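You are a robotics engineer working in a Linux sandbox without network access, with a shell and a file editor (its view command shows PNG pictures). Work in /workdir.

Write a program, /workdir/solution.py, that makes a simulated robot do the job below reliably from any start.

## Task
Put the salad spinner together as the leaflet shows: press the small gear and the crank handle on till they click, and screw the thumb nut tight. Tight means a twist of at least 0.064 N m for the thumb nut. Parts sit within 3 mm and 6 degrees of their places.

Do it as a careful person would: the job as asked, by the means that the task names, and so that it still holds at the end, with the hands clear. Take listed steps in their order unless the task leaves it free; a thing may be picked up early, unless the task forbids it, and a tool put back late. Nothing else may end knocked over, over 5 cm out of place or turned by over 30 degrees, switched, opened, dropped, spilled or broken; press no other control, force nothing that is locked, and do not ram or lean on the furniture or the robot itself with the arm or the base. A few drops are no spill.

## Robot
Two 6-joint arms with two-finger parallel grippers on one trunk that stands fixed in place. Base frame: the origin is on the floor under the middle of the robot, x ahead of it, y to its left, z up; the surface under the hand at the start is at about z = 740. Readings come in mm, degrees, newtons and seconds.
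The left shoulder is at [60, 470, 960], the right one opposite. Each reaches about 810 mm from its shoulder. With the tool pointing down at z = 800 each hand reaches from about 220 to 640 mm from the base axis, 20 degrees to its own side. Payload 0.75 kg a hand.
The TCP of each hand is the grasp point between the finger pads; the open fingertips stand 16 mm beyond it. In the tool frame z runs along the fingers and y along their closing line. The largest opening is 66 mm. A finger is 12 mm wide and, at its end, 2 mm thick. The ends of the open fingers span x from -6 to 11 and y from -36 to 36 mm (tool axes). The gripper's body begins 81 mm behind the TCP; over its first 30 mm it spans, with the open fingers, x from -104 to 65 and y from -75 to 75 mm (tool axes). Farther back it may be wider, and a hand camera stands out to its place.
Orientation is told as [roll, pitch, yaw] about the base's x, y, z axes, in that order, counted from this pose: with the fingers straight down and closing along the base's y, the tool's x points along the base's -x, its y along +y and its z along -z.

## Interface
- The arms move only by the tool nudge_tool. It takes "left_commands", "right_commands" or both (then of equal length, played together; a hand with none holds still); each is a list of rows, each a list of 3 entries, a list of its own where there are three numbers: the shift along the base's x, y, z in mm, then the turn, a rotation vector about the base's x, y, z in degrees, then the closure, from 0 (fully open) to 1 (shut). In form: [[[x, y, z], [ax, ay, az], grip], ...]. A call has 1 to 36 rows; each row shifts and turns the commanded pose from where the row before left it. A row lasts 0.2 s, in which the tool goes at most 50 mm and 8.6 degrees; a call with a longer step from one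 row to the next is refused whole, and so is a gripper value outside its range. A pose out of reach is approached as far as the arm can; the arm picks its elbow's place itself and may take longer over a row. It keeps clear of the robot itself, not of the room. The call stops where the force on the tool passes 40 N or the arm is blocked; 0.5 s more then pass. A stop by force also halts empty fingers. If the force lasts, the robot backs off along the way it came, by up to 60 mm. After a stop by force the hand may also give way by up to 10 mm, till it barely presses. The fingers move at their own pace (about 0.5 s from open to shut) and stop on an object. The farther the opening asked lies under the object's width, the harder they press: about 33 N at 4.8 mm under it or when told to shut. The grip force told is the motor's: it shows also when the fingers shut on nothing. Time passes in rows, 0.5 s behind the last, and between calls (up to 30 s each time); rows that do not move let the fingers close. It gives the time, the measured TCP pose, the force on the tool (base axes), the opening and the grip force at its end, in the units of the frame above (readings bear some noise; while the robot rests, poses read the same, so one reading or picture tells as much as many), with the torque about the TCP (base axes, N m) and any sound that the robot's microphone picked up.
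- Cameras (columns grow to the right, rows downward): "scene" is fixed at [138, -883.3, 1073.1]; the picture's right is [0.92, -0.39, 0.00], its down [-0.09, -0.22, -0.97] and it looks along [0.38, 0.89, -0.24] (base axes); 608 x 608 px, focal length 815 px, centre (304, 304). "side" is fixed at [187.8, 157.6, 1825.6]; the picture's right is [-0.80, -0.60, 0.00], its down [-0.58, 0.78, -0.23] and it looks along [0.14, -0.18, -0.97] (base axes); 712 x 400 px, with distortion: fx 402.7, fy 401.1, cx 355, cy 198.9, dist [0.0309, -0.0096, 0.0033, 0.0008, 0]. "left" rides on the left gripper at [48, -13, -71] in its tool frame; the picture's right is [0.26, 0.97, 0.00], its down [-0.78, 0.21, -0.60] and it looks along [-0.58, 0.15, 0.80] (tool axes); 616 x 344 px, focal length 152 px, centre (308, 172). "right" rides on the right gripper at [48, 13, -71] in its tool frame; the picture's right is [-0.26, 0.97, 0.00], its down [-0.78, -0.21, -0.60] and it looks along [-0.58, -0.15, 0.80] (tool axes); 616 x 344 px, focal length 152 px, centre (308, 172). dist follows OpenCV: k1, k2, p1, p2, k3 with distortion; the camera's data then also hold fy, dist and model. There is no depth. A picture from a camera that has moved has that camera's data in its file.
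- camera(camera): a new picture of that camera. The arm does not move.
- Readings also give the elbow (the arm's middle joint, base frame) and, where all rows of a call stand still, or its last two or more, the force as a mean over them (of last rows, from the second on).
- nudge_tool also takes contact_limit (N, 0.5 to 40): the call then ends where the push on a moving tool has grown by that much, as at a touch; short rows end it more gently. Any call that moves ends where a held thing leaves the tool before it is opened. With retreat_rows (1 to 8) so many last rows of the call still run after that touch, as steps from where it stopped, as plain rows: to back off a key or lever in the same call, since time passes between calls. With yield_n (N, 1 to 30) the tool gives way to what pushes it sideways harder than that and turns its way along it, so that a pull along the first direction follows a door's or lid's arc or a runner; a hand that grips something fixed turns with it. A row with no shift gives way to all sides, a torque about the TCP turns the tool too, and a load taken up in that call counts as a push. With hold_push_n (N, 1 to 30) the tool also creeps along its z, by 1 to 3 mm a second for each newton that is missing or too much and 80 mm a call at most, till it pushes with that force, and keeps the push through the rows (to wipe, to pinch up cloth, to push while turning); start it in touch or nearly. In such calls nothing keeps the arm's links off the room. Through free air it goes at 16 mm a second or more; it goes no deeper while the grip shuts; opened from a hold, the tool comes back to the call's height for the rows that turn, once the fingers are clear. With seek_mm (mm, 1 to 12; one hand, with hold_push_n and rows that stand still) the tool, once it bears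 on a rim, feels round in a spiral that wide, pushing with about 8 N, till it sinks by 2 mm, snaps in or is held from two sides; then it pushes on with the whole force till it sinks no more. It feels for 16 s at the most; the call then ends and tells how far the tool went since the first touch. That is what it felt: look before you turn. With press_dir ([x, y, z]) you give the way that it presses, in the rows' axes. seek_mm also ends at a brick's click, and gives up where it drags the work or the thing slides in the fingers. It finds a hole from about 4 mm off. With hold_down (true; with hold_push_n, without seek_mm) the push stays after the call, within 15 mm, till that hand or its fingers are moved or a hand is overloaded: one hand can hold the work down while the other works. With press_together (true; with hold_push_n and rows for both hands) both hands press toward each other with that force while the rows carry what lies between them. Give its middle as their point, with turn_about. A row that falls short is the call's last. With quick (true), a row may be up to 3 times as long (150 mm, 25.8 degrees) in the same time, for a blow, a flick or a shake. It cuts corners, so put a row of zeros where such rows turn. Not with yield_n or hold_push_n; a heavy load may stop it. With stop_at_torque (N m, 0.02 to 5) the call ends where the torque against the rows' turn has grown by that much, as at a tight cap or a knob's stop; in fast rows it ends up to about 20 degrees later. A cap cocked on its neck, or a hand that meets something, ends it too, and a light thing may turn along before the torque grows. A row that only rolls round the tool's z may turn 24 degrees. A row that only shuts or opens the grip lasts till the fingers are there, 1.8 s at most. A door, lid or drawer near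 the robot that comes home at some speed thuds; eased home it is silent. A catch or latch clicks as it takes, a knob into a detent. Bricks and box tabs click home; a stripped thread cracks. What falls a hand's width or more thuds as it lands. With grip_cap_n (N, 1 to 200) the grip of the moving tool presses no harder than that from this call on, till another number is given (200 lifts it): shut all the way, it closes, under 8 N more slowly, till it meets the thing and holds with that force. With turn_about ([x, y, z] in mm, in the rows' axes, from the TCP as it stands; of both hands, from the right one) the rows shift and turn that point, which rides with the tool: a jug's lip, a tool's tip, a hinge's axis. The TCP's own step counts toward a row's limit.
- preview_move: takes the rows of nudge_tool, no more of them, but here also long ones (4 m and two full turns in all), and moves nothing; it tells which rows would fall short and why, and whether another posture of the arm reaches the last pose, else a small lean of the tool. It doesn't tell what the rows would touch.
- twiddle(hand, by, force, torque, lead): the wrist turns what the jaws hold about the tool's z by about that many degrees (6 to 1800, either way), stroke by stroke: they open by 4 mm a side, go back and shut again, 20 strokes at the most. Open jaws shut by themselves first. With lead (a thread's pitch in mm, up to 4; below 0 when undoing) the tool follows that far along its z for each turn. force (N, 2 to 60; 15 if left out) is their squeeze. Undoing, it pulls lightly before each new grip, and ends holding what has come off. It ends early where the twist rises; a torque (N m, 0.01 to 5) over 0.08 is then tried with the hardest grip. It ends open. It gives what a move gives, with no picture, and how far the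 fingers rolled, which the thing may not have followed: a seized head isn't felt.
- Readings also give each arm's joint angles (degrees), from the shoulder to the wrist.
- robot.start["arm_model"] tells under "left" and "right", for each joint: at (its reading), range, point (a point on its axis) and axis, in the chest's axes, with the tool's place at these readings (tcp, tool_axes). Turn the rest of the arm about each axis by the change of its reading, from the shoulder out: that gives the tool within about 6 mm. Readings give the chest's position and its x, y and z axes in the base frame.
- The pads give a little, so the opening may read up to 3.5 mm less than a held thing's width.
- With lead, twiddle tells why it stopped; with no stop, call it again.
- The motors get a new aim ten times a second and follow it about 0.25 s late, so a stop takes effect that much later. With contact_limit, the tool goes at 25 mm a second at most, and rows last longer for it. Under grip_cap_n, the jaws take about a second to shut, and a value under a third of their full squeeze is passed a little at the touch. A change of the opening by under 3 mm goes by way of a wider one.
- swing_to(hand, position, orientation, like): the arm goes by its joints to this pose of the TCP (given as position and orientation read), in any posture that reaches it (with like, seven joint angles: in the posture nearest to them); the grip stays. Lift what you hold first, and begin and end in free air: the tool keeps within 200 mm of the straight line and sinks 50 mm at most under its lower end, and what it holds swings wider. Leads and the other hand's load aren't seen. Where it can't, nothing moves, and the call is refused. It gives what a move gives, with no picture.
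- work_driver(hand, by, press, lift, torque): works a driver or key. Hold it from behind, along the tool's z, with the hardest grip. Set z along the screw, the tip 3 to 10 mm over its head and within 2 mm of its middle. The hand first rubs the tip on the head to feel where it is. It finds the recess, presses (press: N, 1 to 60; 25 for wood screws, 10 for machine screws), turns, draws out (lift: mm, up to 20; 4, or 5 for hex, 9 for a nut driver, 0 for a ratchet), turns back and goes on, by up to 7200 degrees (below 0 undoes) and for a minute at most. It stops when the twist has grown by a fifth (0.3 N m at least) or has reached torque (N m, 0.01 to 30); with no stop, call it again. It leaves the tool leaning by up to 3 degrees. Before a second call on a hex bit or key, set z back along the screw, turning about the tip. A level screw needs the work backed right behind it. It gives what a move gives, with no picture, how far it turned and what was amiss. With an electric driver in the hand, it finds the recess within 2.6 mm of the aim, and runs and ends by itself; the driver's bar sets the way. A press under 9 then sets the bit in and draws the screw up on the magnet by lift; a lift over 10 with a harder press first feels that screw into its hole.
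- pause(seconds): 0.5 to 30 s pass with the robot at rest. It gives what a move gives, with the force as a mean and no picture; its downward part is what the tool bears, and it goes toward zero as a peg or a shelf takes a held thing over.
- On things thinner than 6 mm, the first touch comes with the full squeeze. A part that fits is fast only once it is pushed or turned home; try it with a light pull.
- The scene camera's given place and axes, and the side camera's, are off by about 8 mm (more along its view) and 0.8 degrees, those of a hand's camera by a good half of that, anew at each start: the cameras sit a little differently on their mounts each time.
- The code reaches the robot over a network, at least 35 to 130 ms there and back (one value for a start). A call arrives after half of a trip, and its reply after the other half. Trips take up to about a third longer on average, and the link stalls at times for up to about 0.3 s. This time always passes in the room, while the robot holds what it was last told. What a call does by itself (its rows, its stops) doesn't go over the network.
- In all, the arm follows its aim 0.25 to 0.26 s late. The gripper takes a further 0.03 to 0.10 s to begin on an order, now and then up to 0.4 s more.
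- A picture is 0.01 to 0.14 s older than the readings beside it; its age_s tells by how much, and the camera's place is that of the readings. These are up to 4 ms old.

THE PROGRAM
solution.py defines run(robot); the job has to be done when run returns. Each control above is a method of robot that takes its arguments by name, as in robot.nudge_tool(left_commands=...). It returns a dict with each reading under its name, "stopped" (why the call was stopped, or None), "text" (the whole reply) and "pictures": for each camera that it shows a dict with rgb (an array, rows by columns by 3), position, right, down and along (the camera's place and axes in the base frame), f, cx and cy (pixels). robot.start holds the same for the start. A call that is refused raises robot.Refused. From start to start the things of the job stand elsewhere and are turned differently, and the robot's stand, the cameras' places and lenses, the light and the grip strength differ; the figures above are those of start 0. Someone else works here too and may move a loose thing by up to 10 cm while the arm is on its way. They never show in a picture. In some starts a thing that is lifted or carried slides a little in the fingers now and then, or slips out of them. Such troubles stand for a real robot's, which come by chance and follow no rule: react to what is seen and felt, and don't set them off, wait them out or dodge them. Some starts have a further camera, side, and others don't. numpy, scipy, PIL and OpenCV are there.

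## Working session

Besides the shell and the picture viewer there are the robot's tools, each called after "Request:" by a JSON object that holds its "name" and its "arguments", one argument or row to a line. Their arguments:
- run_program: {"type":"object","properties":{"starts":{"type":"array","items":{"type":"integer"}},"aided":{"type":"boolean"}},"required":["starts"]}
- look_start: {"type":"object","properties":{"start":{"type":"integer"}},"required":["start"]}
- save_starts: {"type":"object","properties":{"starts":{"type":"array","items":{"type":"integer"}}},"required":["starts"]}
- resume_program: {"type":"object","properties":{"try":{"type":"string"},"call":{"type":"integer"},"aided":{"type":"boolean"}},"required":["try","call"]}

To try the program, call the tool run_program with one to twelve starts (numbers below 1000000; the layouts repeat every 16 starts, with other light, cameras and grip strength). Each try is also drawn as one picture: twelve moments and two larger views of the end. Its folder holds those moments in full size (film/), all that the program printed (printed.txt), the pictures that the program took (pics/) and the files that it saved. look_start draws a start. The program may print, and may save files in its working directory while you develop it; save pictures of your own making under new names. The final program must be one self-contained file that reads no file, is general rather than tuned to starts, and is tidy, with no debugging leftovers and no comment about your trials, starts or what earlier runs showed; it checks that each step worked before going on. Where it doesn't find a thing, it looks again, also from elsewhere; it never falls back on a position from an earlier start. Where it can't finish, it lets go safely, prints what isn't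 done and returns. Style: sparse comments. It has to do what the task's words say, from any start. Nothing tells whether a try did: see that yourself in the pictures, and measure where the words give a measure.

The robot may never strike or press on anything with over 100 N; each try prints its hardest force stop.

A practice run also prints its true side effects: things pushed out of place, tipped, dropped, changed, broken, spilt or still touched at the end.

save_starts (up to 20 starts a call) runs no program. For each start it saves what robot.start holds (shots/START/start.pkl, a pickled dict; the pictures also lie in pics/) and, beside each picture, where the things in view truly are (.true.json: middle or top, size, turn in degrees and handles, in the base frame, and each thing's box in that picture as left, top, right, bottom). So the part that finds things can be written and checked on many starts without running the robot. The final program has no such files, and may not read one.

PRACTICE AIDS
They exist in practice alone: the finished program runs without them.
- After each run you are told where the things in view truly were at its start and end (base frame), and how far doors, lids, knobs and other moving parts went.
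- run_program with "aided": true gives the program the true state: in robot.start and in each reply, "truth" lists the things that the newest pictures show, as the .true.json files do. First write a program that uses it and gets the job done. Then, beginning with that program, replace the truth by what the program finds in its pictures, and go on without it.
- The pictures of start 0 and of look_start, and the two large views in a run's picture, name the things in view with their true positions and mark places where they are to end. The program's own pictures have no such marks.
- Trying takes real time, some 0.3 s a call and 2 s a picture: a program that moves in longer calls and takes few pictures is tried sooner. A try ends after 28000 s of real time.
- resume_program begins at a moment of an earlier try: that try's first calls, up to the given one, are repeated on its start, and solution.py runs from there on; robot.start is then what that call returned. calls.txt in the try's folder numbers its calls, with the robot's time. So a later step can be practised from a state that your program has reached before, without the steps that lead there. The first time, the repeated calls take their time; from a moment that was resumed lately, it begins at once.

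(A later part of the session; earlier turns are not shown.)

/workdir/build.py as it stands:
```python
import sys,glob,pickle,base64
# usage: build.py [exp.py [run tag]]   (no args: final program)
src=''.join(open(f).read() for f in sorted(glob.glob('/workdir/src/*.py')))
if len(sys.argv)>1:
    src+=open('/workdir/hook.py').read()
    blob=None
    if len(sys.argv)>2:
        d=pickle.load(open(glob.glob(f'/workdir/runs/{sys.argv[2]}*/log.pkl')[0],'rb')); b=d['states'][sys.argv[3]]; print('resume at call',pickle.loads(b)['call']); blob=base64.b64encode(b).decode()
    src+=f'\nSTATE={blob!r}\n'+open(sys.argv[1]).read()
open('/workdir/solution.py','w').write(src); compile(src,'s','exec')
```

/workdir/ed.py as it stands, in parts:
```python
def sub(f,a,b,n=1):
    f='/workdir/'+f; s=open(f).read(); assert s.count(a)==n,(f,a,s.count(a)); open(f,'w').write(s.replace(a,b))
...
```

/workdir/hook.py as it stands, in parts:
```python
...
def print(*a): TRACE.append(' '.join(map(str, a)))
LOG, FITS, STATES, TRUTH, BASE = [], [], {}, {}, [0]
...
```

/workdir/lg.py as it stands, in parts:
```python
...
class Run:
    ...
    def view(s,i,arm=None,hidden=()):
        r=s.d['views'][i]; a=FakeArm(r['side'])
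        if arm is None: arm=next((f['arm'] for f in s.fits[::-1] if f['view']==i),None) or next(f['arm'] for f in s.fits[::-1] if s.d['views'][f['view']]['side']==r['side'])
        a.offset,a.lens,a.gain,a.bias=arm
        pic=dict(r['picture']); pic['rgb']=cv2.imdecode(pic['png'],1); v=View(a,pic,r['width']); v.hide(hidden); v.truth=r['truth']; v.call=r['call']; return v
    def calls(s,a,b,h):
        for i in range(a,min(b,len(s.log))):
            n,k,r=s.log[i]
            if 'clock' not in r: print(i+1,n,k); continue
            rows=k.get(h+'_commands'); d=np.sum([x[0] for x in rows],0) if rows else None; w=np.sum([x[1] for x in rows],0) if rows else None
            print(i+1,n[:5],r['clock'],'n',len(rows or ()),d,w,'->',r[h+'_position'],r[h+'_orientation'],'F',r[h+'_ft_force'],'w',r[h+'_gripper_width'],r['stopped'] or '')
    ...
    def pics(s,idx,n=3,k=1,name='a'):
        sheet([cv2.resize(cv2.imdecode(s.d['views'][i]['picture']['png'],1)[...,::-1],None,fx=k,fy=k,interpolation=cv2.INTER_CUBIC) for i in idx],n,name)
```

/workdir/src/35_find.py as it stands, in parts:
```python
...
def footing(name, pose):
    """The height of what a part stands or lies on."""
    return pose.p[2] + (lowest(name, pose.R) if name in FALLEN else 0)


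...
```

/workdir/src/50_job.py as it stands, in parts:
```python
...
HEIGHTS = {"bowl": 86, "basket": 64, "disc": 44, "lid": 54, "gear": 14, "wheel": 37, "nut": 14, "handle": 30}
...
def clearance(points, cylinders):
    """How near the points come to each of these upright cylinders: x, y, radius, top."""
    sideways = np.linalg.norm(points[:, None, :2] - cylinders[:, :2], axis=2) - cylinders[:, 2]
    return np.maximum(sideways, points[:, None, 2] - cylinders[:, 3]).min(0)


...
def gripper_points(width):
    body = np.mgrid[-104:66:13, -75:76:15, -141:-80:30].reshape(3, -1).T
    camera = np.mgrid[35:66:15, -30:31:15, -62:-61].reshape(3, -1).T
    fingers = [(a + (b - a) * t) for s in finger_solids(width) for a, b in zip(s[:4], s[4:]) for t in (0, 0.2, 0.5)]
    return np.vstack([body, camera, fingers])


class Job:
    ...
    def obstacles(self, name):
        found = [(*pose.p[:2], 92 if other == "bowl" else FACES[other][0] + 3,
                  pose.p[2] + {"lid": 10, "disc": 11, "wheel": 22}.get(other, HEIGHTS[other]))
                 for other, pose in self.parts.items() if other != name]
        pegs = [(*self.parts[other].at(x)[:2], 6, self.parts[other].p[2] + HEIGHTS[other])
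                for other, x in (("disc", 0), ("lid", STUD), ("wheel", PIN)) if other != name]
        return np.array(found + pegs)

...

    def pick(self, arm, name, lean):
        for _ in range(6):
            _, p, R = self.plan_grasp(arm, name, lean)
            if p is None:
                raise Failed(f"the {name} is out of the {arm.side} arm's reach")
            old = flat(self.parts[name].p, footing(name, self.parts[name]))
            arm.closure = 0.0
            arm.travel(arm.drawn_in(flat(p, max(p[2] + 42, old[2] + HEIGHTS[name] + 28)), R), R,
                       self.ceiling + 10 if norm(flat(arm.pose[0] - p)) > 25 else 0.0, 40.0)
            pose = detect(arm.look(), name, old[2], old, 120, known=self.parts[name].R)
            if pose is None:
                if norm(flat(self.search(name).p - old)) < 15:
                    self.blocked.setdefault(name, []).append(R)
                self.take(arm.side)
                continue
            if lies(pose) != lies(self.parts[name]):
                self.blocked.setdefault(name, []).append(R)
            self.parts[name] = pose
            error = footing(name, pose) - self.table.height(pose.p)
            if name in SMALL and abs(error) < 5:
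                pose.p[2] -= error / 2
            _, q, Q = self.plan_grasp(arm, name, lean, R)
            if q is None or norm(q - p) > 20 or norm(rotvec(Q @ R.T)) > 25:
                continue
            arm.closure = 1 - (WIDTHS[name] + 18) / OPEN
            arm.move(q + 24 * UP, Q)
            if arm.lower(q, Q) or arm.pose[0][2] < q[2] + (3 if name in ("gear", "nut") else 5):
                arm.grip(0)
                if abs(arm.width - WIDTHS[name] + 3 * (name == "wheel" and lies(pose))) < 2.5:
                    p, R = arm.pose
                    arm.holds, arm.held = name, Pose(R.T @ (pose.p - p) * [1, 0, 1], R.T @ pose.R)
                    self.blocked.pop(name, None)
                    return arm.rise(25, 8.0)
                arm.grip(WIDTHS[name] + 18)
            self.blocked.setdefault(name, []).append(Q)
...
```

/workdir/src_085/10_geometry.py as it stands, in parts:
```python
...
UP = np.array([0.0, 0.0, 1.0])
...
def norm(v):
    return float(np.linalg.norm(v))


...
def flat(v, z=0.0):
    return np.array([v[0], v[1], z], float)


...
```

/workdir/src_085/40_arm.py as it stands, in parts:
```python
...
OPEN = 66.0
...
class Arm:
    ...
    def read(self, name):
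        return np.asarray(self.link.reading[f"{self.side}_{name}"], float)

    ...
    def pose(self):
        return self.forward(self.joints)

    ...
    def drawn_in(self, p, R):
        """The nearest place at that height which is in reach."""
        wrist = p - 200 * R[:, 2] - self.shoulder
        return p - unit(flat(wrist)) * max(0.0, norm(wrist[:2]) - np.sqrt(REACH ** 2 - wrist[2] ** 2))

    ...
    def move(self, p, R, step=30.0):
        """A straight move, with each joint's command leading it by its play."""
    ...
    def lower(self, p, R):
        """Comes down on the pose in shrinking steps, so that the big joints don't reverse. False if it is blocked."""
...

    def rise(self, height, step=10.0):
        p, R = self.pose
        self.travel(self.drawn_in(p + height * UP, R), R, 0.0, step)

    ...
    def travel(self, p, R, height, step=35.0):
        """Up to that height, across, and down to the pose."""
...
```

Request:
{"name": "run_program", "arguments": {
  "starts": [308,309,314,315,316,317,318,319],
  "aided": true
}}

```text
start 308: the program ran to its end; ended at 645 s after 524 calls; force stops 0; side effects: none; picture: runs/091_start308/film.png
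truly, at the start (base frame, mm): spinner bowl middle [420.0, -29.0, 783.0], turned 83.0 degrees; spinner basket middle [429.0, 288.0, 776.0], turned -89.0 degrees; drive disc middle [584.0, 187.0, 766.0], turned -89.0 degrees; spinner lid middle [552.0, -310.0, 771.0], turned -90.0 degrees; crank wheel middle [372.0, -429.0, 762.0], turned 149.0 degrees; small gear middle [306.0, -170.0, 747.0], turned -55.0 degrees; thumb nut middle [422.0, -301.0, 751.0], turned -22.0 degrees; crank handle middle [334.0, -263.0, 759.0], turned -91.0 degrees; black parts tray middle [490.0, -355.0, 746.0], turned -90.0 degrees; grey parts tray middle [505.0, 240.0, 746.0], turned -89.0 degrees
truly, at the end (base frame, mm): spinner bowl middle [359.0, -3.0, 783.0], turned 87.0 degrees; spinner basket middle [359.0, -3.0, 781.0], turned -118.0 degrees; drive disc middle [359.0, -4.0, 829.0], turned -119.0 degrees; spinner lid middle [358.0, -4.0, 847.0], turned -129.0 degrees; crank wheel middle [321.0, -51.0, 859.0], turned -126.0 degrees; small gear middle [359.0, -4.0, 848.0], turned -123.0 degrees; thumb nut middle [327.0, -44.0, 870.0], turned 99.0 degrees; crank handle middle [299.0, -83.0, 878.0], turned 101.0 degrees; black parts tray middle [490.0, -355.0, 746.0], turned -90.0 degrees; grey parts tray middle [505.0, 240.0, 746.0], turned -89.0 degrees
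[' the handle has fallen over.']

start 309: the program ran to its end; ended at 496 s after 419 calls; force stops 6, the hardest at 42 N; side effects: none; picture: runs/091_start309/film.png
truly, at the start (base frame, mm): spinner bowl middle [515.0, -15.0, 783.0], turned -90.0 degrees; spinner basket middle [440.0, 305.0, 776.0], turned -93.0 degrees; drive disc middle [586.0, 192.0, 766.0], turned -93.0 degrees; spinner lid middle [552.0, -260.0, 771.0], turned -90.0 degrees; crank wheel middle [382.0, -359.0, 762.0], turned -7.0 degrees; small gear middle [365.0, 42.0, 747.0], turned 97.0 degrees; thumb nut middle [377.0, -127.0, 747.0], turned 94.0 degrees; crank handle middle [333.0, -274.0, 759.0], turned 179.0 degrees; black parts tray middle [490.0, -305.0, 746.0], turned -90.0 degrees; grey parts tray middle [511.0, 251.0, 746.0], turned -93.0 degrees
truly, at the end (base frame, mm): spinner bowl middle [354.0, 4.0, 783.0], turned -89.0 degrees; spinner basket middle [354.0, 4.0, 781.0], turned -128.0 degrees; drive disc middle [354.0, 5.0, 829.0], turned -86.0 degrees; spinner lid middle [355.0, 5.0, 847.0], turned -104.0 degrees; crank wheel middle [343.0, -112.0, 781.0], turned 72.0 degrees; small gear middle [354.0, 5.0, 848.0], turned 63.0 degrees; thumb nut middle [478.0, -414.0, 751.0], turned 35.0 degrees; crank handle middle [333.0, -274.0, 759.0], turned 179.0 degrees; black parts tray middle [490.0, -305.0, 746.0], turned -90.0 degrees; grey parts tray middle [511.0, 251.0, 746.0], turned -93.0 degrees; green napkin middle [497.0, -636.0, 758.0]
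[' the gear has fallen over.', ' the wheel is nowhere to be seen.', ' stopped in row 3 (right hand): the force ', ' stopped in row 4 (right hand): the force ', ' stopped in row 4 (right hand): the force ', ' stopped in row 4 (right hand): the force ', ' stopped in row 4 (right hand): the force ', ' stopped in row 4 (right hand): the force ', ' put the crank wheel on']

start 314: the program ran to its end; ended at 738 s after 582 calls; force stops 0; side effects: none; picture: runs/091_start314/film.png
truly, at the start (base frame, mm): spinner bowl middle [533.0, 49.0, 783.0], turned -77.0 degrees; spinner basket middle [426.0, 393.0, 776.0], turned -94.0 degrees; drive disc middle [571.0, 277.0, 766.0], turned -94.0 degrees; spinner lid middle [552.0, -210.0, 771.0], turned -90.0 degrees; crank wheel middle [381.0, -310.0, 762.0], turned 57.0 degrees; small gear middle [589.0, -342.0, 751.0], turned 129.0 degrees; thumb nut middle [316.0, 2.0, 747.0], turned 106.0 degrees; crank handle middle [347.0, -154.0, 759.0], turned -48.0 degrees; black parts tray middle [490.0, -255.0, 746.0], turned -90.0 degrees; grey parts tray middle [497.0, 337.0, 746.0], turned -94.0 degrees
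truly, at the end (base frame, mm): spinner bowl middle [365.0, 42.0, 783.0], turned -77.0 degrees; spinner basket middle [365.0, 41.0, 781.0], turned -134.0 degrees; drive disc middle [365.0, 40.0, 829.0], turned -137.0 degrees; spinner lid middle [364.0, 40.0, 847.0], turned -122.0 degrees; crank wheel middle [333.0, -12.0, 859.0], turned -116.0 degrees; small gear middle [365.0, 40.0, 848.0], turned 115.0 degrees; thumb nut middle [338.0, -4.0, 870.0], turned -174.0 degrees; crank handle middle [316.0, -46.0, 878.0], turned -51.0 degrees; grey parts tray middle [497.0, 337.0, 746.0], turned -94.0 degrees; black parts tray middle [490.0, -255.0, 746.0], turned -90.0 degrees; green napkin middle [498.0, -586.0, 758.0]
[' the nut has fallen over.', ' the handle has fallen over.']

start 315: the program ran to its end; ended at 584 s after 503 calls; force stops 0; side effects: none; picture: runs/091_start315/film.png
truly, at the start (base frame, mm): spinner bowl middle [343.0, -57.0, 783.0], turned -102.0 degrees; spinner basket middle [352.0, 271.0, 776.0], turned -88.0 degrees; drive disc middle [509.0, 172.0, 766.0], turned -88.0 degrees; spinner lid middle [501.0, -305.0, 771.0], turned -93.0 degrees; crank wheel middle [324.0, -265.0, 762.0], turned -66.0 degrees; small gear middle [552.0, 4.0, 747.0], turned 43.0 degrees; thumb nut middle [491.0, -523.0, 747.0], turned 169.0 degrees; crank handle middle [523.0, -93.0, 755.0], turned -150.0 degrees; black parts tray middle [436.0, -347.0, 746.0], turned -93.0 degrees; grey parts tray middle [429.0, 224.0, 746.0], turned -88.0 degrees
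truly, at the end (base frame, mm): spinner bowl middle [351.0, -16.0, 783.0], turned -101.0 degrees; spinner basket middle [352.0, -17.0, 781.0], turned -114.0 degrees; drive disc middle [352.0, -16.0, 829.0], turned -110.0 degrees; spinner lid middle [353.0, -15.0, 847.0], turned -132.0 degrees; crank wheel middle [312.0, -59.0, 859.0], turned -140.0 degrees; small gear middle [352.0, -16.0, 848.0], turned 25.0 degrees; thumb nut middle [319.0, -53.0, 870.0], turned -88.0 degrees; crank handle middle [282.0, -83.0, 878.0], turned 129.0 degrees; black parts tray middle [436.0, -347.0, 746.0], turned -93.0 degrees; grey parts tray middle [429.0, 224.0, 746.0], turned -88.0 degrees; green napkin middle [447.0, -686.0, 758.0]
[]

start 316: the program ran to its end; ended at 984 s after 801 calls; force stops 0; side effects: none; picture: runs/091_start316/film.png
truly, at the start (base frame, mm): spinner bowl middle [576.0, -24.0, 783.0], turned 75.0 degrees; spinner basket middle [411.0, 311.0, 776.0], turned -84.0 degrees; drive disc middle [575.0, 223.0, 766.0], turned -84.0 degrees; spinner lid middle [572.0, -279.0, 772.0], turned 64.0 degrees; crank wheel middle [395.0, -375.0, 762.0], turned -90.0 degrees; small gear middle [349.0, 4.0, 747.0], turned -31.0 degrees; thumb nut middle [298.0, -390.0, 747.0], turned 70.0 degrees; crank handle middle [297.0, -229.0, 755.0], turned -166.0 degrees; grey parts tray middle [491.0, 269.0, 746.0], turned -84.0 degrees; black parts tray middle [490.0, -305.0, 746.0], turned -90.0 degrees; green napkin middle [497.0, -636.0, 758.0]
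truly, at the end (base frame, mm): spinner bowl middle [369.0, 7.0, 783.0], turned 77.0 degrees; spinner basket middle [369.0, 6.0, 781.0], turned -115.0 degrees; drive disc middle [370.0, 7.0, 829.0], turned -109.0 degrees; spinner lid middle [370.0, 7.0, 847.0], turned -123.0 degrees; crank wheel middle [337.0, -43.0, 859.0], turned -128.0 degrees; small gear middle [370.0, 7.0, 848.0], turned -94.0 degrees; thumb nut middle [343.0, -35.0, 870.0], turned -33.0 degrees; crank handle middle [435.0, -257.0, 759.0], turned -120.0 degrees; black parts tray middle [489.0, -301.0, 746.0], turned -90.0 degrees; grey parts tray middle [491.0, 269.0, 746.0], turned -84.0 degrees; green napkin middle [497.0, -636.0, 758.0]
CRASH
[' the gear could not be gripped.', ' the gear could not be gripped.', ' the gear sits askew in the fingers.', ' the nut has fallen over.', ' the nut has fallen over.', ' the handle has fallen over.']

start 317: the program ran to its end; ended at 608 s after 515 calls; force stops 0; side effects: none; picture: runs/091_start317/film.png
truly, at the start (base frame, mm): spinner bowl middle [514.0, 110.0, 783.0], turned 91.0 degrees; spinner basket middle [355.0, 461.0, 776.0], turned -89.0 degrees; drive disc middle [510.0, 360.0, 766.0], turned -89.0 degrees; spinner lid middle [502.0, -110.0, 771.0], turned -90.0 degrees; crank wheel middle [367.0, -273.0, 762.0], turned -96.0 degrees; small gear middle [300.0, -42.0, 751.0], turned -7.0 degrees; thumb nut middle [538.0, -237.0, 751.0], turned 136.0 degrees; crank handle middle [286.0, -175.0, 759.0], turned -105.0 degrees; black parts tray middle [440.0, -155.0, 746.0], turned -90.0 degrees; grey parts tray middle [431.0, 413.0, 746.0], turned -89.0 degrees
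truly, at the end (base frame, mm): spinner bowl middle [352.0, 84.0, 783.0], turned 91.0 degrees; spinner basket middle [353.0, 84.0, 781.0], turned -138.0 degrees; drive disc middle [353.0, 83.0, 829.0], turned -126.0 degrees; spinner lid middle [352.0, 82.0, 847.0], turned -119.0 degrees; crank wheel middle [324.0, 29.0, 859.0], turned -116.0 degrees; small gear middle [352.0, 83.0, 848.0], turned -18.0 degrees; thumb nut middle [328.0, 37.0, 870.0], turned 89.0 degrees; crank handle middle [307.0, -6.0, 878.0], turned -108.0 degrees; grey parts tray middle [431.0, 413.0, 746.0], turned -89.0 degrees; black parts tray middle [443.0, -155.0, 746.0], turned -90.0 degrees; green napkin middle [447.0, -486.0, 758.0]
[]

start 318: the program ran to its end; ended at 694 s after 641 calls; force stops 0; side effects: none; picture: runs/091_start318/film.png
truly, at the start (base frame, mm): spinner bowl middle [486.0, 50.0, 783.0], turned -173.0 degrees; spinner basket middle [475.0, 373.0, 776.0], turned -84.0 degrees; drive disc middle [638.0, 285.0, 766.0], turned -84.0 degrees; spinner lid middle [606.0, -231.0, 771.0], turned -85.0 degrees; crank wheel middle [445.0, -324.0, 762.0], turned -90.0 degrees; small gear middle [446.0, -80.0, 747.0], turned 88.0 degrees; thumb nut middle [349.0, -287.0, 747.0], turned 167.0 degrees; crank handle middle [491.0, -450.0, 755.0], turned -14.0 degrees; black parts tray middle [540.0, -255.0, 746.0], turned -90.0 degrees; grey parts tray middle [555.0, 332.0, 746.0], turned -84.0 degrees
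truly, at the end (base frame, mm): spinner bowl middle [407.0, 5.0, 783.0], turned -171.0 degrees; spinner basket middle [407.0, 5.0, 781.0], turned -125.0 degrees; drive disc middle [407.0, 4.0, 829.0], turned -120.0 degrees; spinner lid middle [406.0, 5.0, 847.0], turned -128.0 degrees; crank wheel middle [369.0, -42.0, 859.0], turned -130.0 degrees; small gear middle [407.0, 4.0, 848.0], turned 14.0 degrees; thumb nut middle [48.0, -175.0, 53.0], turned 28.0 degrees; crank handle middle [491.0, -450.0, 755.0], turned -14.0 degrees; grey parts tray middle [555.0, 332.0, 746.0], turned -84.0 degrees; black parts tray middle [540.0, -255.0, 746.0], turned -90.0 degrees; green napkin middle [548.0, -586.0, 758.0]
[' the nut is nowhere to be seen.', ' the nut is nowhere to be seen.', ' the nut is nowhere to be seen.', ' the nut is nowhere to be seen.', ' the nut is nowhere to be seen.', ' the nut is nowhere to be seen.', ' the nut is nowhere to be seen.', ' put the thumb nut on']

start 319: the program ran to its end; ended at 636 s after 521 calls; force stops 0; side effects: none; picture: runs/091_start319/film.png
truly, at the start (base frame, mm): spinner bowl middle [512.0, 53.0, 783.0], turned 179.0 degrees; spinner basket middle [375.0, 384.0, 776.0], turned -96.0 degrees; drive disc middle [516.0, 264.0, 766.0], turned -96.0 degrees; spinner lid middle [491.0, -214.0, 771.0], turned -87.0 degrees; crank wheel middle [332.0, -299.0, 762.0], turned -51.0 degrees; small gear middle [510.0, -364.0, 751.0], turned 118.0 degrees; thumb nut middle [269.0, 54.0, 747.0], turned -4.0 degrees; crank handle middle [417.0, -396.0, 759.0], turned 115.0 degrees; grey parts tray middle [444.0, 326.0, 746.0], turned -96.0 degrees; black parts tray middle [432.0, -262.0, 746.0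], turned -87.0 degrees
truly, at the end (base frame, mm): spinner bowl middle [358.0, -5.0, 783.0], turned 175.0 degrees; spinner basket middle [358.0, -5.0, 781.0], turned -138.0 degrees; drive disc middle [358.0, -5.0, 829.0], turned -127.0 degrees; spinner lid middle [358.0, -5.0, 847.0], turned -127.0 degrees; crank wheel middle [321.0, -52.0, 859.0], turned -132.0 degrees; small gear middle [358.0, -5.0, 848.0], turned 82.0 degrees; thumb nut middle [327.0, -45.0, 870.0], turned 73.0 degrees; crank handle middle [296.0, -81.0, 878.0], turned -123.0 degrees; grey parts tray middle [444.0, 326.0, 746.0], turned -96.0 degrees; black parts tray middle [432.0, -262.0, 746.0], turned -87.0 degrees; green napkin middle [447.0, -586.0, 758.0]
[]
```

```bash
cd /workdir; sed -n '/DROP wheel/,$p' runs/091_start309/trace.txt | grep -v '^Trouble: stop' | cut -c1-130 | head -16; sed -n '/DROP gear/,/== 6/p' runs/091_start316/trace.txt | cut -c1-130 | head -24; cat > t125.py <<'E'
from lg import *
np.set_printoptions(precision=0,suppress=True)
r=Run('091_start309')
st=[i for i,(n,k,rep) in enumerate(r.log) if 'force on' in str(rep.get('stopped'))]
r.calls(st[0]-2,st[0]+1,'right'); r.calls(st[2]-1,st[2]+1,'right')
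idx=[i for i,v in enumerate(r.d['views']) if v['truth']['wheel']['tilt']>30 and v['side']=='right' and norm(flat(r.view(i).p-[343,-112,0]))<125]
r.pics(idx[:4],2)
E
python3 t125.py | cut -c1-200
```

```text
Trouble DROP wheel d117 T(343,-112 z727 y72 t108)
Trouble: left.
Trouble: the wheel is nowhere to be seen.
 385 inspect: lid (366.4,2.3,819.1 y-123 t0.1 s0.86/216) T(353,4 z820 y-122 t0)
 398 search: wheel (353.9,-117.8,765.6 y39 t161.3 s0.62/46) T(343,-112 z727 y72 t108)
   [400] stopped in row 3 (right hand): the force on the tool passed its limit at 40 N (the readings are from after the stop); the
   [403] stopped in row 4 (right hand): the force on the tool passed its limit at 40 N (the readings are from after the stop); the
   [406] stopped in row 4 (right hand): the force on the tool passed its limit at 40 N (the readings are from after the stop); the
   [409] stopped in row 4 (right hand): the force on the tool passed its limit at 40 N (the readings are from after the stop); the
   [412] stopped in row 4 (right hand): the force on the tool passed its limit at 40 N (the readings are from after the stop); the
   [415] stopped in row 4 (right hand): the force on the tool passed its limit at 42 N (the readings are from after the stop); the
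NOT DONE put the crank wheel on
Trouble DROP gear d169 T(386,-165 z741 y-45 t22)
Trouble: left.
 242 search: gear (387.7,-161.4,742.1 y18 t0.0 s0.65/30) T(386,-165 z741 y-45 t22)
 244 inspect: lid (371.2,2.4,815.4 y-121 t0.3 s0.93/237) T(371,2 z820 y-121 t0)
 250 search: gear (386.7,-165.0,741.8 y12 t0.0 s0.55/36) T(386,-165 z741 y-45 t22)
 259 search: gear (384.9,-161.7,741.8 y26 t0.0 s0.53/24) T(386,-165 z741 y-45 t22)
 269 search: gear (388.9,-162.0,742.0 y24 t0.0 s0.52/24) T(386,-165 z741 y-45 t22)
 277 lower: BLOCKED 2.5,1.6,3.8
 285 lower: BLOCKED 1.7,1.5,3.4
 295 search: gear (390.0,-159.2,742.1 y21 t0.0 s0.58/26) T(390,-162 z741 y-46 t22)
Trouble: the gear could not be gripped.
 297 inspect: lid (371.2,2.5,815.5 y-122 t0.3 s0.93/238) T(371,2 z820 y-121 t0)
 307 search: gear (389.1,-158.5,742.2 y22 t0.0 s0.64/28) T(390,-162 z741 y-46 t22)
 313 search: gear (390.7,-162.0,741.7 y10 t0.0 s0.55/35) T(390,-162 z741 y-46 t22)
 319 lower: BLOCKED 0.2,0.9,3.9
 325 search: gear (390.6,-161.1,742.2 y26 t0.0 s0.54/37) T(390,-162 z741 y-46 t22)
 330 search: gear (390.4,-161.3,742.0 y11 t0.0 s0.57/36) T(390,-162 z741 y-46 t22)
 335 search: gear (390.5,-161.7,742.0 y11 t0.0 s0.58/38) T(390,-162 z741 y-46 t22)
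Trouble: the gear could not be gripped.
 337 inspect: lid (371.1,2.5,815.5 y-121 t0.2 s0.91/222) T(371,2 z820 y-121 t0)
 347 search: gear (390.6,-157.5,742.1 y20 t0.0 s0.57/26) T(390,-162 z741 y-46 t22)
 357 lower: BLOCKED 1.3,0.9,2.2
 359 pick: gear (390.0,-159.9,744.9 y13 t0.0 s0.56/51) r lean12 q6 -77 str434 w31.4 held 4.9,0.0,20.8 T(385,-167 z759 y-46 t32)
Trouble: the gear sits askew in the fingers.
398 camera {'camera': 'right'}
399 nudge 465.9 n 6 [ 56. 125. -29.] [ 17. -23.  -2.] -> [385.8, -103.8, 901.6] [0.5, -26.0, 35.7] F [-3.8, -5.8, 0.3] w 65.1 
400 nudge 467.2 n 3 [   3.   -5. -110.] [-0. -1. -1.] -> [392.0, -101.4, 841.5] [0.9, -27.4, 33.1] F [0.9, 1.1, -0.3] w 65.1 stopped in row 3 (right hand): the force on the tool passed its limit at 40
405 nudge 474.7 n 7 [ 1.  2. 76.] [ 1. -0.  0.] -> [403.1, -95.9, 904.9] [2.2, -30.5, 33.0] F [-0.1, 0.2, -4.9] w 65.1 
406 nudge 476.4 n 4 [ -18.  -10. -127.] [-5.  3.  2.] -> [400.5, -91.5, 839.6] [3.0, -31.3, 32.2] F [0.2, 0.4, 1.7] w 65.1 stopped in row 4 (right hand): the force on the tool passed its limit at 40 N
```

View /workdir/v/a.png

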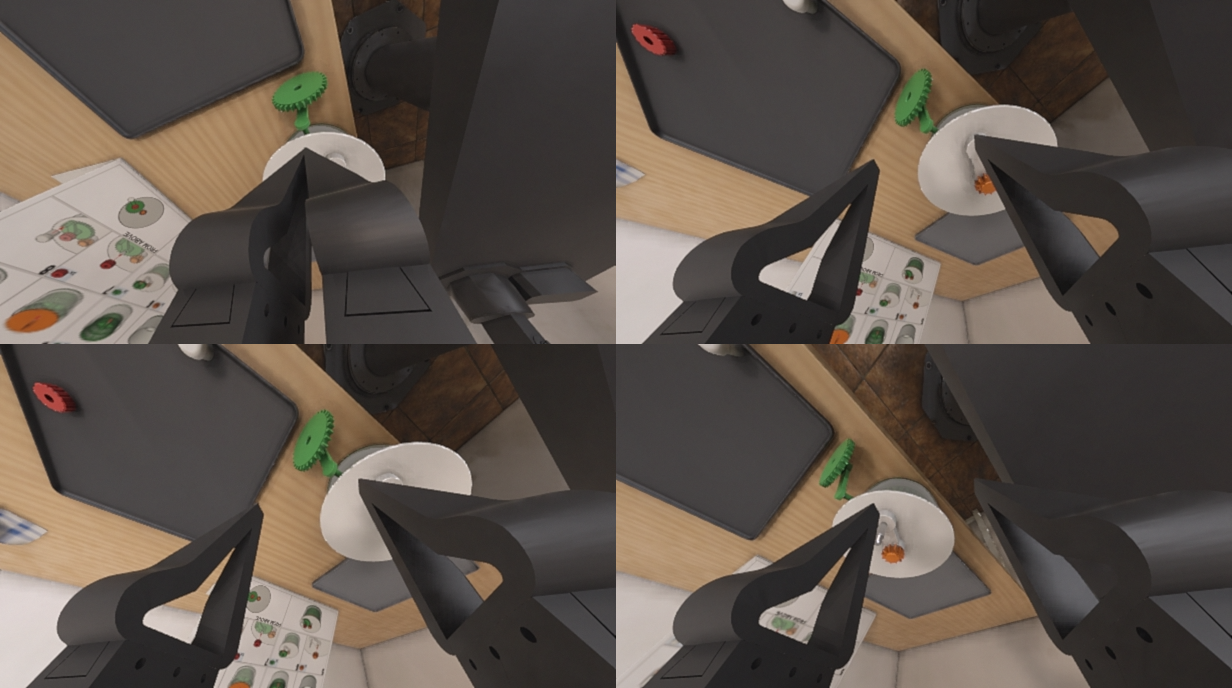

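```bash
cd /workdir && cat > e206.py <<'E'
from ed import *
sub(A,'''    def rise(self, height, step=10.0):
''','''    def feel_down(self, p, R):
        """Comes down on the pose from higher up, feeling after each short step. False if it is blocked."""
        for height in np.arange(24, max(self.pose[0][2] - p[2] - 10, 25), 14)[::-1]:
            if self.move(p + height * UP, R) or self.read("ft_force")[2] > 12:
                return False
        return self.lower(p, R)

    def rise(self, height, step=10.0):
''')
sub(J,'''    def pick(self, arm, name, lean):
''','''    def hover(self, name, p, R):
        """Where the open hand stands over that grasp to look at the part, clear of everything."""
        p = flat(p, max(p[2] + 42, footing(name, self.parts[name]) + HEIGHTS[name] + 28))
        while clearance(p + gripper_points(OPEN) @ R.T, self.obstacles(name)).min() < 4:
            p[2] += 5
        return p

    def pick(self, arm, name, lean):
''')
sub(J,'''            arm.travel(arm.drawn_in(flat(p, max(p[2] + 42, old[2] + HEIGHTS[name] + 28)), R), R,
''','''            arm.travel(arm.drawn_in(self.hover(name, p, R), R), R,
''')
sub(J,'''            arm.move(q + 24 * UP, Q)
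            if arm.lower(q, Q) or arm.pose''','''            if arm.feel_down(q, Q) or arm.pose''')
E
python3 e206.py; grep -n "def flat" -A3 src/10_geometry.py; grep -n "def after" -A12 hook.py; cat >> hook.py <<'E'
_hover = Job.hover
def hover(j, name, p, R):
    r = _hover(j, name, p, R); up = r[2] - max(p[2] + 42, footing(name, j.parts[name]) + HEIGHTS[name] + 28)
    if up > 0: print(f' {len(LOG)} hover: {name} RAISED {up:.0f}')
    return r
Job.hover = hover
E
python3 build.py x24.py
```

```text
45:def flat(v, z=0.0):
46-    return np.array([v[0], v[1], z], float)
47-
48-
66:def after(cls, name, say):
67-    inner = getattr(cls, name)
68-    def outer(self, *a, **k):
69-        r = inner(self, *a, **k); text = say(self, r, *a, **k)
70-        if text: print(f' {len(LOG)+BASE[0]} {name}: {text}')
71-        return r
72-    setattr(cls, name, outer)
73-def ori_s(arm): p, R = arm.pose; return f'{arm.side[0]} lean{tilt_of(R @ DOWN):.0f} q6 {arm.twist:.0f} str{arm.stretch(p, R):.0f}'
74-def part_s(arm): return f'{ps(arm.part_pose())} {tr(arm.holds)} F{arm.read("ft_force")[2]:.0f}' if arm.holds else ''
75-def survey_s(j, r):
76-    err = lambda n, p: v3(p.at(9.9 * (n == 'wheel')) - flat(TRUTH[n]['centre'], TRUTH[n]['foot_top_z'][0])) if n in TRUTH else v3(p.p)
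77-    return ' '.join(f'{n}({err(n, p)})' for n, p in j.parts.items()) + f' front {j.table.front:.0f} ' + '\n    ' + ' '.join(f'{s[0]}[{v3(a.offset)}] lens {v3(a.lens[0] - mount(s)[0])} {v3(rotvec(a.lens[1].T @ mount(s)[1]))}' for s, a in j.arms.items())
78-after(Job, 'survey', survey_s)
```

```bash
cd /workdir && grep -c "feel_down\|def hover" src/*.py hook.py && cp -r src src_092 && python3 build.py x24.py && python3 -c "import ast;ast.parse(open('solution.py').read())"
```

```text
src/10_geometry.py:0
src/20_vision.py:0
src/30_shapes.py:0
src/35_find.py:0
src/40_arm.py:1
src/50_job.py:2
hook.py:1
```

Request:
{"name": "run_program", "arguments": {
  "starts": [309,320,321,322,325,327,328,329],
  "aided": true
}}

```text
start 309: the program ran to its end; ended at 686 s after 580 calls; force stops 0; side effects: none; picture: runs/092_start309/film.png
truly, at the start (base frame, mm): spinner bowl middle [515.0, -15.0, 783.0], turned -90.0 degrees; spinner basket middle [440.0, 305.0, 776.0], turned -93.0 degrees; drive disc middle [586.0, 192.0, 766.0], turned -93.0 degrees; spinner lid middle [552.0, -260.0, 771.0], turned -90.0 degrees; crank wheel middle [382.0, -359.0, 762.0], turned -7.0 degrees; small gear middle [365.0, 42.0, 747.0], turned 97.0 degrees; thumb nut middle [377.0, -127.0, 747.0], turned 94.0 degrees; crank handle middle [333.0, -274.0, 759.0], turned 179.0 degrees; black parts tray middle [490.0, -305.0, 746.0], turned -90.0 degrees; grey parts tray middle [511.0, 251.0, 746.0], turned -93.0 degrees
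truly, at the end (base frame, mm): spinner bowl middle [352.0, 2.0, 783.0], turned -89.0 degrees; spinner basket middle [352.0, 2.0, 781.0], turned -127.0 degrees; drive disc middle [353.0, 2.0, 829.0], turned -90.0 degrees; spinner lid middle [354.0, 2.0, 847.0], turned -134.0 degrees; crank wheel middle [312.0, -41.0, 859.0], turned -138.0 degrees; small gear middle [353.0, 2.0, 848.0], turned 134.0 degrees; thumb nut middle [319.0, -35.0, 870.0], turned 78.0 degrees; crank handle middle [284.0, -67.0, 878.0], turned 74.0 degrees; black parts tray middle [485.0, -301.0, 746.0], turned -92.0 degrees; grey parts tray middle [511.0, 251.0, 746.0], turned -93.0 degrees; green napkin middle [497.0, -636.0, 758.0]
[' the handle has fallen over.']

start 320: the program ran to its end; ended at 829 s after 685 calls; force stops 0; side effects: none; picture: runs/092_start320/film.png
truly, at the start (base frame, mm): spinner bowl middle [516.0, -25.0, 783.0], turned 6.0 degrees; spinner basket middle [367.0, 336.0, 776.0], turned -89.0 degrees; drive disc middle [521.0, 232.0, 766.0], turned -89.0 degrees; spinner lid middle [497.0, -257.0, 771.0], turned -91.0 degrees; crank wheel middle [304.0, -365.0, 762.0], turned 93.0 degrees; small gear middle [381.0, 18.0, 747.0], turned -8.0 degrees; thumb nut middle [266.0, 21.0, 747.0], turned -18.0 degrees; crank handle middle [389.0, -103.0, 755.0], turned -173.0 degrees; black parts tray middle [434.0, -300.0, 746.0], turned -91.0 degrees; grey parts tray middle [443.0, 286.0, 746.0], turned -89.0 degrees
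truly, at the end (base frame, mm): spinner bowl middle [371.0, 1.0, 783.0], turned 7.0 degrees; spinner basket middle [371.0, 1.0, 781.0], turned -112.0 degrees; drive disc middle [372.0, 1.0, 829.0], turned -111.0 degrees; spinner lid middle [373.0, 1.0, 847.0], turned -128.0 degrees; crank wheel middle [337.0, -47.0, 859.0], turned -128.0 degrees; small gear middle [372.0, 1.0, 848.0], turned 100.0 degrees; thumb nut middle [342.0, -39.0, 870.0], turned 179.0 degrees; crank handle middle [313.0, -77.0, 878.0], turned -139.0 degrees; black parts tray middle [435.0, -300.0, 746.0], turned -91.0 degrees; grey parts tray middle [443.0, 286.0, 746.0], turned -89.0 degrees; green napkin middle [448.0, -636.0, 758.0]
[' the nut has fallen over.']

start 321: the program ran to its end; ended at 648 s after 535 calls; force stops 0; side effects: none; picture: runs/092_start321/film.png
truly, at the start (base frame, mm): spinner bowl middle [465.0, 35.0, 783.0], turned -90.0 degrees; spinner basket middle [353.0, 382.0, 776.0], turned -89.0 degrees; drive disc middle [508.0, 280.0, 766.0], turned -89.0 degrees; spinner lid middle [502.0, -210.0, 771.0], turned -90.0 degrees; crank wheel middle [320.0, -308.0, 762.0], turned 27.0 degrees; small gear middle [314.0, -216.0, 751.0], turned -148.0 degrees; thumb nut middle [330.0, -71.0, 747.0], turned -135.0 degrees; crank handle middle [391.0, -416.0, 755.0], turned -20.0 degrees; grey parts tray middle [429.0, 334.0, 746.0], turned -89.0 degrees; black parts tray middle [440.0, -255.0, 746.0], turned -90.0 degrees; spinner leaflet middle [804.0, 90.0, 873.0], turned -91.0 degrees
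truly, at the end (base frame, mm): spinner bowl middle [371.0, 1.0, 783.0], turned -86.0 degrees; spinner basket middle [371.0, 0.0, 781.0], turned -129.0 degrees; drive disc middle [372.0, 1.0, 829.0], turned -112.0 degrees; spinner lid middle [372.0, 2.0, 847.0], turned -135.0 degrees; crank wheel middle [330.0, -40.0, 859.0], turned -138.0 degrees; small gear middle [372.0, 1.0, 848.0], turned -111.0 degrees; thumb nut middle [336.0, -34.0, 870.0], turned -153.0 degrees; crank handle middle [301.0, -66.0, 878.0], turned 4.0 degrees; grey parts tray middle [429.0, 334.0, 746.0], turned -89.0 degrees; black parts tray middle [440.0, -255.0, 746.0], turned -90.0 degrees; green napkin middle [447.0, -586.0, 758.0]
[]

start 322: the program ran to its end; ended at 754 s after 608 calls; force stops 0; side effects: none; picture: runs/092_start322/film.png
truly, at the start (base frame, mm): spinner bowl middle [555.0, 84.0, 783.0], turned -99.0 degrees; spinner basket middle [423.0, 420.0, 776.0], turned -88.0 degrees; drive disc middle [580.0, 321.0, 766.0], turned -88.0 degrees; spinner lid middle [552.0, -160.0, 771.0], turned -90.0 degrees; crank wheel middle [388.0, -316.0, 762.0], turned -17.0 degrees; small gear middle [365.0, 28.0, 747.0], turned -134.0 degrees; thumb nut middle [291.0, -65.0, 747.0], turned 2.0 degrees; crank handle middle [290.0, -222.0, 755.0], turned -103.0 degrees; black parts tray middle [490.0, -205.0, 746.0], turned -90.0 degrees; grey parts tray middle [500.0, 373.0, 746.0], turned -88.0 degrees
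truly, at the end (base frame, mm): spinner bowl middle [356.0, 32.0, 783.0], turned -102.0 degrees; spinner basket middle [356.0, 32.0, 781.0], turned -137.0 degrees; drive disc middle [356.0, 32.0, 829.0], turned -65.0 degrees; spinner lid middle [356.0, 31.0, 847.0], turned -122.0 degrees; crank wheel middle [323.0, -19.0, 859.0], turned -127.0 degrees; small gear middle [356.0, 32.0, 848.0], turned -180.0 degrees; thumb nut middle [328.0, -12.0, 870.0], turned 32.0 degrees; crank handle middle [300.0, -50.0, 878.0], turned -119.0 degrees; grey parts tray middle [500.0, 373.0, 746.0], turned -88.0 degrees; black parts tray middle [490.0, -205.0, 746.0], turned -90.0 degrees; green napkin middle [497.0, -536.0, 758.0]
[' the nut has fallen over.', ' the handle has fallen over.']

start 325: the program ran to its end; ended at 947 s after 801 calls; force stops 0; side effects: sp handle on the floor; picture: runs/092_start325/film.png
truly, at the start (base frame, mm): spinner bowl middle [515.0, -15.0, 783.0], turned -90.0 degrees; spinner basket middle [440.0, 305.0, 776.0], turned -93.0 degrees; drive disc middle [586.0, 192.0, 766.0], turned -93.0 degrees; spinner lid middle [552.0, -260.0, 771.0], turned -90.0 degrees; crank wheel middle [382.0, -359.0, 762.0], turned -7.0 degrees; small gear middle [365.0, 42.0, 747.0], turned 97.0 degrees; thumb nut middle [377.0, -127.0, 747.0], turned 94.0 degrees; crank handle middle [333.0, -274.0, 759.0], turned 179.0 degrees; black parts tray middle [490.0, -305.0, 746.0], turned -90.0 degrees; grey parts tray middle [511.0, 251.0, 746.0], turned -93.0 degrees
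truly, at the end (base frame, mm): spinner bowl middle [358.0, 7.0, 783.0], turned -87.0 degrees; spinner basket middle [358.0, 7.0, 781.0], turned -129.0 degrees; drive disc middle [359.0, 8.0, 829.0], turned -85.0 degrees; spinner lid middle [360.0, 8.0, 847.0], turned -129.0 degrees; crank wheel middle [321.0, -38.0, 859.0], turned -135.0 degrees; small gear middle [359.0, 8.0, 848.0], turned 83.0 degrees; thumb nut middle [328.0, -31.0, 870.0], turned 121.0 degrees; crank handle middle [36.0, -76.0, 11.0], turned 172.0 degrees; black parts tray middle [490.0, -305.0, 746.0], turned -90.0 degrees; grey parts tray middle [511.0, 251.0, 746.0], turned -93.0 degrees; green napkin middle [497.0, -636.0, 758.0]
CRASH
[' the nut has fallen over.', ' the handle is nowhere to be seen.', ' the handle is nowhere to be seen.', ' the handle is nowhere to be seen.', ' the handle is nowhere to be seen.', ' the handle is nowhere to be seen.']

start 327: the program ran to its end; ended at 663 s after 572 calls; force stops 0; side effects: none; picture: runs/092_start327/film.png
truly, at the start (base frame, mm): spinner bowl middle [519.0, 131.0, 783.0], turned -84.0 degrees; spinner basket middle [428.0, 493.0, 776.0], turned -93.0 degrees; drive disc middle [575.0, 379.0, 766.0], turned -93.0 degrees; spinner lid middle [553.0, -98.0, 771.0], turned -92.0 degrees; crank wheel middle [390.0, -200.0, 762.0], turned 84.0 degrees; small gear middle [320.0, 231.0, 747.0], turned -152.0 degrees; thumb nut middle [346.0, -80.0, 751.0], turned 165.0 degrees; crank handle middle [604.0, -217.0, 759.0], turned 73.0 degrees; black parts tray middle [490.0, -141.0, 746.0], turned -92.0 degrees; grey parts tray middle [500.0, 439.0, 746.0], turned -93.0 degrees
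truly, at the end (base frame, mm): spinner bowl middle [354.0, 92.0, 783.0], turned -88.0 degrees; spinner basket middle [354.0, 92.0, 781.0], turned -149.0 degrees; drive disc middle [354.0, 91.0, 829.0], turned -131.0 degrees; spinner lid middle [354.0, 91.0, 847.0], turned -119.0 degrees; crank wheel middle [325.0, 38.0, 859.0], turned -120.0 degrees; small gear middle [354.0, 91.0, 848.0], turned -124.0 degrees; thumb nut middle [330.0, 46.0, 870.0], turned 165.0 degrees; crank handle middle [306.0, 5.0, 878.0], turned 117.0 degrees; grey parts tray middle [500.0, 439.0, 746.0], turned -93.0 degrees; black parts tray middle [489.0, -142.0, 746.0], turned -92.0 degrees; green napkin middle [497.0, -486.0, 758.0]
[' the handle has fallen over.']

start 328: the program ran to its end; ended at 999 s after 725 calls; force stops 1, the hardest at 46 N; side effects: none; picture: runs/092_start328/film.png
truly, at the start (base frame, mm): spinner bowl middle [522.0, -18.0, 783.0], turned -84.0 degrees; spinner basket middle [434.0, 330.0, 776.0], turned -91.0 degrees; drive disc middle [585.0, 223.0, 766.0], turned -91.0 degrees; spinner lid middle [540.0, -243.0, 771.0], turned -86.0 degrees; crank wheel middle [370.0, -371.0, 762.0], turned -131.0 degrees; small gear middle [370.0, 37.0, 747.0], turned 30.0 degrees; thumb nut middle [547.0, -378.0, 751.0], turned -62.0 degrees; crank handle middle [477.0, -377.0, 759.0], turned -174.0 degrees; black parts tray middle [481.0, -291.0, 746.0], turned -86.0 degrees; green napkin middle [497.0, -636.0, 758.0]; grey parts tray middle [508.0, 279.0, 746.0], turned -91.0 degrees
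truly, at the end (base frame, mm): spinner bowl middle [384.0, 12.0, 783.0], turned -87.0 degrees; spinner basket middle [384.0, 12.0, 781.0], turned -126.0 degrees; drive disc middle [385.0, 13.0, 829.0], turned -90.0 degrees; spinner lid middle [385.0, 14.0, 847.0], turned -147.0 degrees; crank wheel middle [334.0, -18.0, 859.0], turned -151.0 degrees; small gear middle [385.0, 13.0, 848.0], turned -12.0 degrees; thumb nut middle [342.0, -14.0, 870.0], turned 10.0 degrees; crank handle middle [336.0, -82.0, 751.0], turned -86.0 degrees; black parts tray middle [483.0, -290.0, 746.0], turned -87.0 degrees; grey parts tray middle [508.0, 279.0, 746.0], turned -91.0 degrees; green napkin middle [497.0, -636.0, 758.0]
[' the nut has fallen over.', ' the handle could not be gripped.', ' the handle could not be gripped.', ' the handle could not be gripped.', ' the handle could not be gripped.', ' the handle could not be gripped.', ' the handle could not be gripped.', ' the handle could not be gripped.', ' press the crank handle on']

start 329: the program ran to its end; ended at 614 s after 542 calls; force stops 0; side effects: none; picture: runs/092_start329/film.png
truly, at the start (base frame, mm): spinner bowl middle [465.0, 35.0, 783.0], turned -90.0 degrees; spinner basket middle [377.0, 353.0, 776.0], turned -93.0 degrees; drive disc middle [525.0, 241.0, 766.0], turned -93.0 degrees; spinner lid middle [516.0, -257.0, 771.0], turned 138.0 degrees; crank wheel middle [313.0, -335.0, 762.0], turned 134.0 degrees; small gear middle [505.0, -88.0, 747.0], turned -100.0 degrees; thumb nut middle [286.0, 12.0, 747.0], turned 60.0 degrees; crank handle middle [286.0, -138.0, 759.0], turned 164.0 degrees; black parts tray middle [440.0, -255.0, 746.0], turned -90.0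 degrees; grey parts tray middle [449.0, 299.0, 746.0], turned -93.0 degrees
truly, at the end (base frame, mm): spinner bowl middle [369.0, 3.0, 783.0], turned -90.0 degrees; spinner basket middle [369.0, 2.0, 781.0], turned -139.0 degrees; drive disc middle [369.0, 2.0, 829.0], turned -64.0 degrees; spinner lid middle [368.0, 1.0, 847.0], turned -131.0 degrees; crank wheel middle [329.0, -44.0, 859.0], turned -133.0 degrees; small gear middle [369.0, 2.0, 848.0], turned -136.0 degrees; thumb nut middle [335.0, -37.0, 870.0], turned 31.0 degrees; crank handle middle [303.0, -72.0, 878.0], turned -67.0 degrees; black parts tray middle [440.0, -255.0, 746.0], turned -90.0 degrees; grey parts tray middle [449.0, 299.0, 746.0], turned -93.0 degrees; green napkin middle [448.0, -586.0, 758.0]
[' stopped in row 1 (left hand): the held th']
```

```bash
cd /workdir && python3 build.py && awk 'length>120' solution.py | wc -l && wc -l solution.py && cp solution.py solution_092.py && diff solution_087.py solution.py | head -300
```

```text
0
1767 solution.py
537c537
<     radius, half, tilt = {"gear": (16.3, 6.5, 3.0), "nut": (13.5, 7, 0.7), "handle": (11.4, 15, 0.7)}[name]
---
>     radius, half, tilt = {"gear": (16.3, 6.5, 3.0), "nut": (13.5, 7, 0.7), "handle": (11.4, 17, 0.7)}[name]
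539a540
>     spans = (8, 4, 2, 1.5) if name == "handle" else (4, 2, 1.5)
543c544
<     return max((fit(shape, view, guess, (4, 2, 1.5), (30, 30, 2), tilt, 15.0) for shape, guess in guesses),
---
>     best = max((fit(shape, view, guess, spans, (30, 30, 2), tilt, 15.0) for shape, guess in guesses),
544a546,549
>     if name != "handle":
>         return best
>     propped = fit(SHAPES[name], view, best, spans, (30, 30, 3), 12.0, 15.0)
>     return propped if propped.support > best.support + 0.12 else best
767a773,779
>     def feel_down(self, p, R):
>         """Comes down on the pose from higher up, feeling after each short step. False if it is blocked."""
>         for height in np.arange(24, max(self.pose[0][2] - p[2] - 10, 25), 14)[::-1]:
>             if self.move(p + height * UP, R) or self.read("ft_force")[2] > 12:
>                 return False
>         return self.lower(p, R)
> 
1109,1110c1121,1122
<     def search(self, name):
<         """Looks for the part all over the table, beginning where it was last."""
---
>     def search(self, name, last=None):
>         """Looks for the part all over the table and round the spinner, beginning where it was last."""
1112c1124,1125
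<         last = self.parts[name].p if name in self.parts else places[2]
---
>         if last is None:
>             last = self.parts[name].p if name in self.parts else places[2]
1115a1129
>             places += [self.parts["lid"].p + 125 * toward(a) for a in range(30, 360, 60)]
1121c1135,1137
<                 if pose and (level < TABLE + 15 or norm(flat(pose.p - self.parts["bowl"].p)) < 130):
---
>                 if pose is None or name == "handle" and pose.score < 0.4 and pose.support < 0.6:
>                     continue  # other things are white too
>                 if level < TABLE + 15 or norm(flat(pose.p - self.parts["bowl"].p)) < 130:
1208a1225,1231
>     def hover(self, name, p, R):
>         """Where the open hand stands over that grasp to look at the part, clear of everything."""
>         p = flat(p, max(p[2] + 42, footing(name, self.parts[name]) + HEIGHTS[name] + 28))
>         while clearance(p + gripper_points(OPEN) @ R.T, self.obstacles(name)).min() < 4:
>             p[2] += 5
>         return p
> 
1216c1239
<             arm.travel(arm.drawn_in(flat(p, max(p[2] + 42, old[2] + HEIGHTS[name] + 28)), R), R,
---
>             arm.travel(arm.drawn_in(self.hover(name, p, R), R), R,
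1234,1235c1257
<             arm.move(q + 24 * UP, Q)
<             if arm.lower(q, Q) or arm.pose[0][2] < q[2] + (3 if name in ("gear", "nut") else 5):
---
>             if arm.feel_down(q, Q) or arm.pose[0][2] < q[2] + (3 if name in ("gear", "nut") else 5):
1702c1724
<         """Sets down what a hand still holds, and draws the hands up."""
---
>         """Sets down what a hand still holds, draws the hands up, and looks for a small part that one has lost."""
1711c1733,1735
<             arm.holds = None
---
>             lost, arm.holds = arm.holds, None
>             if lost in SMALL:
>                 self.search(lost, arm.part_pose().p)
```

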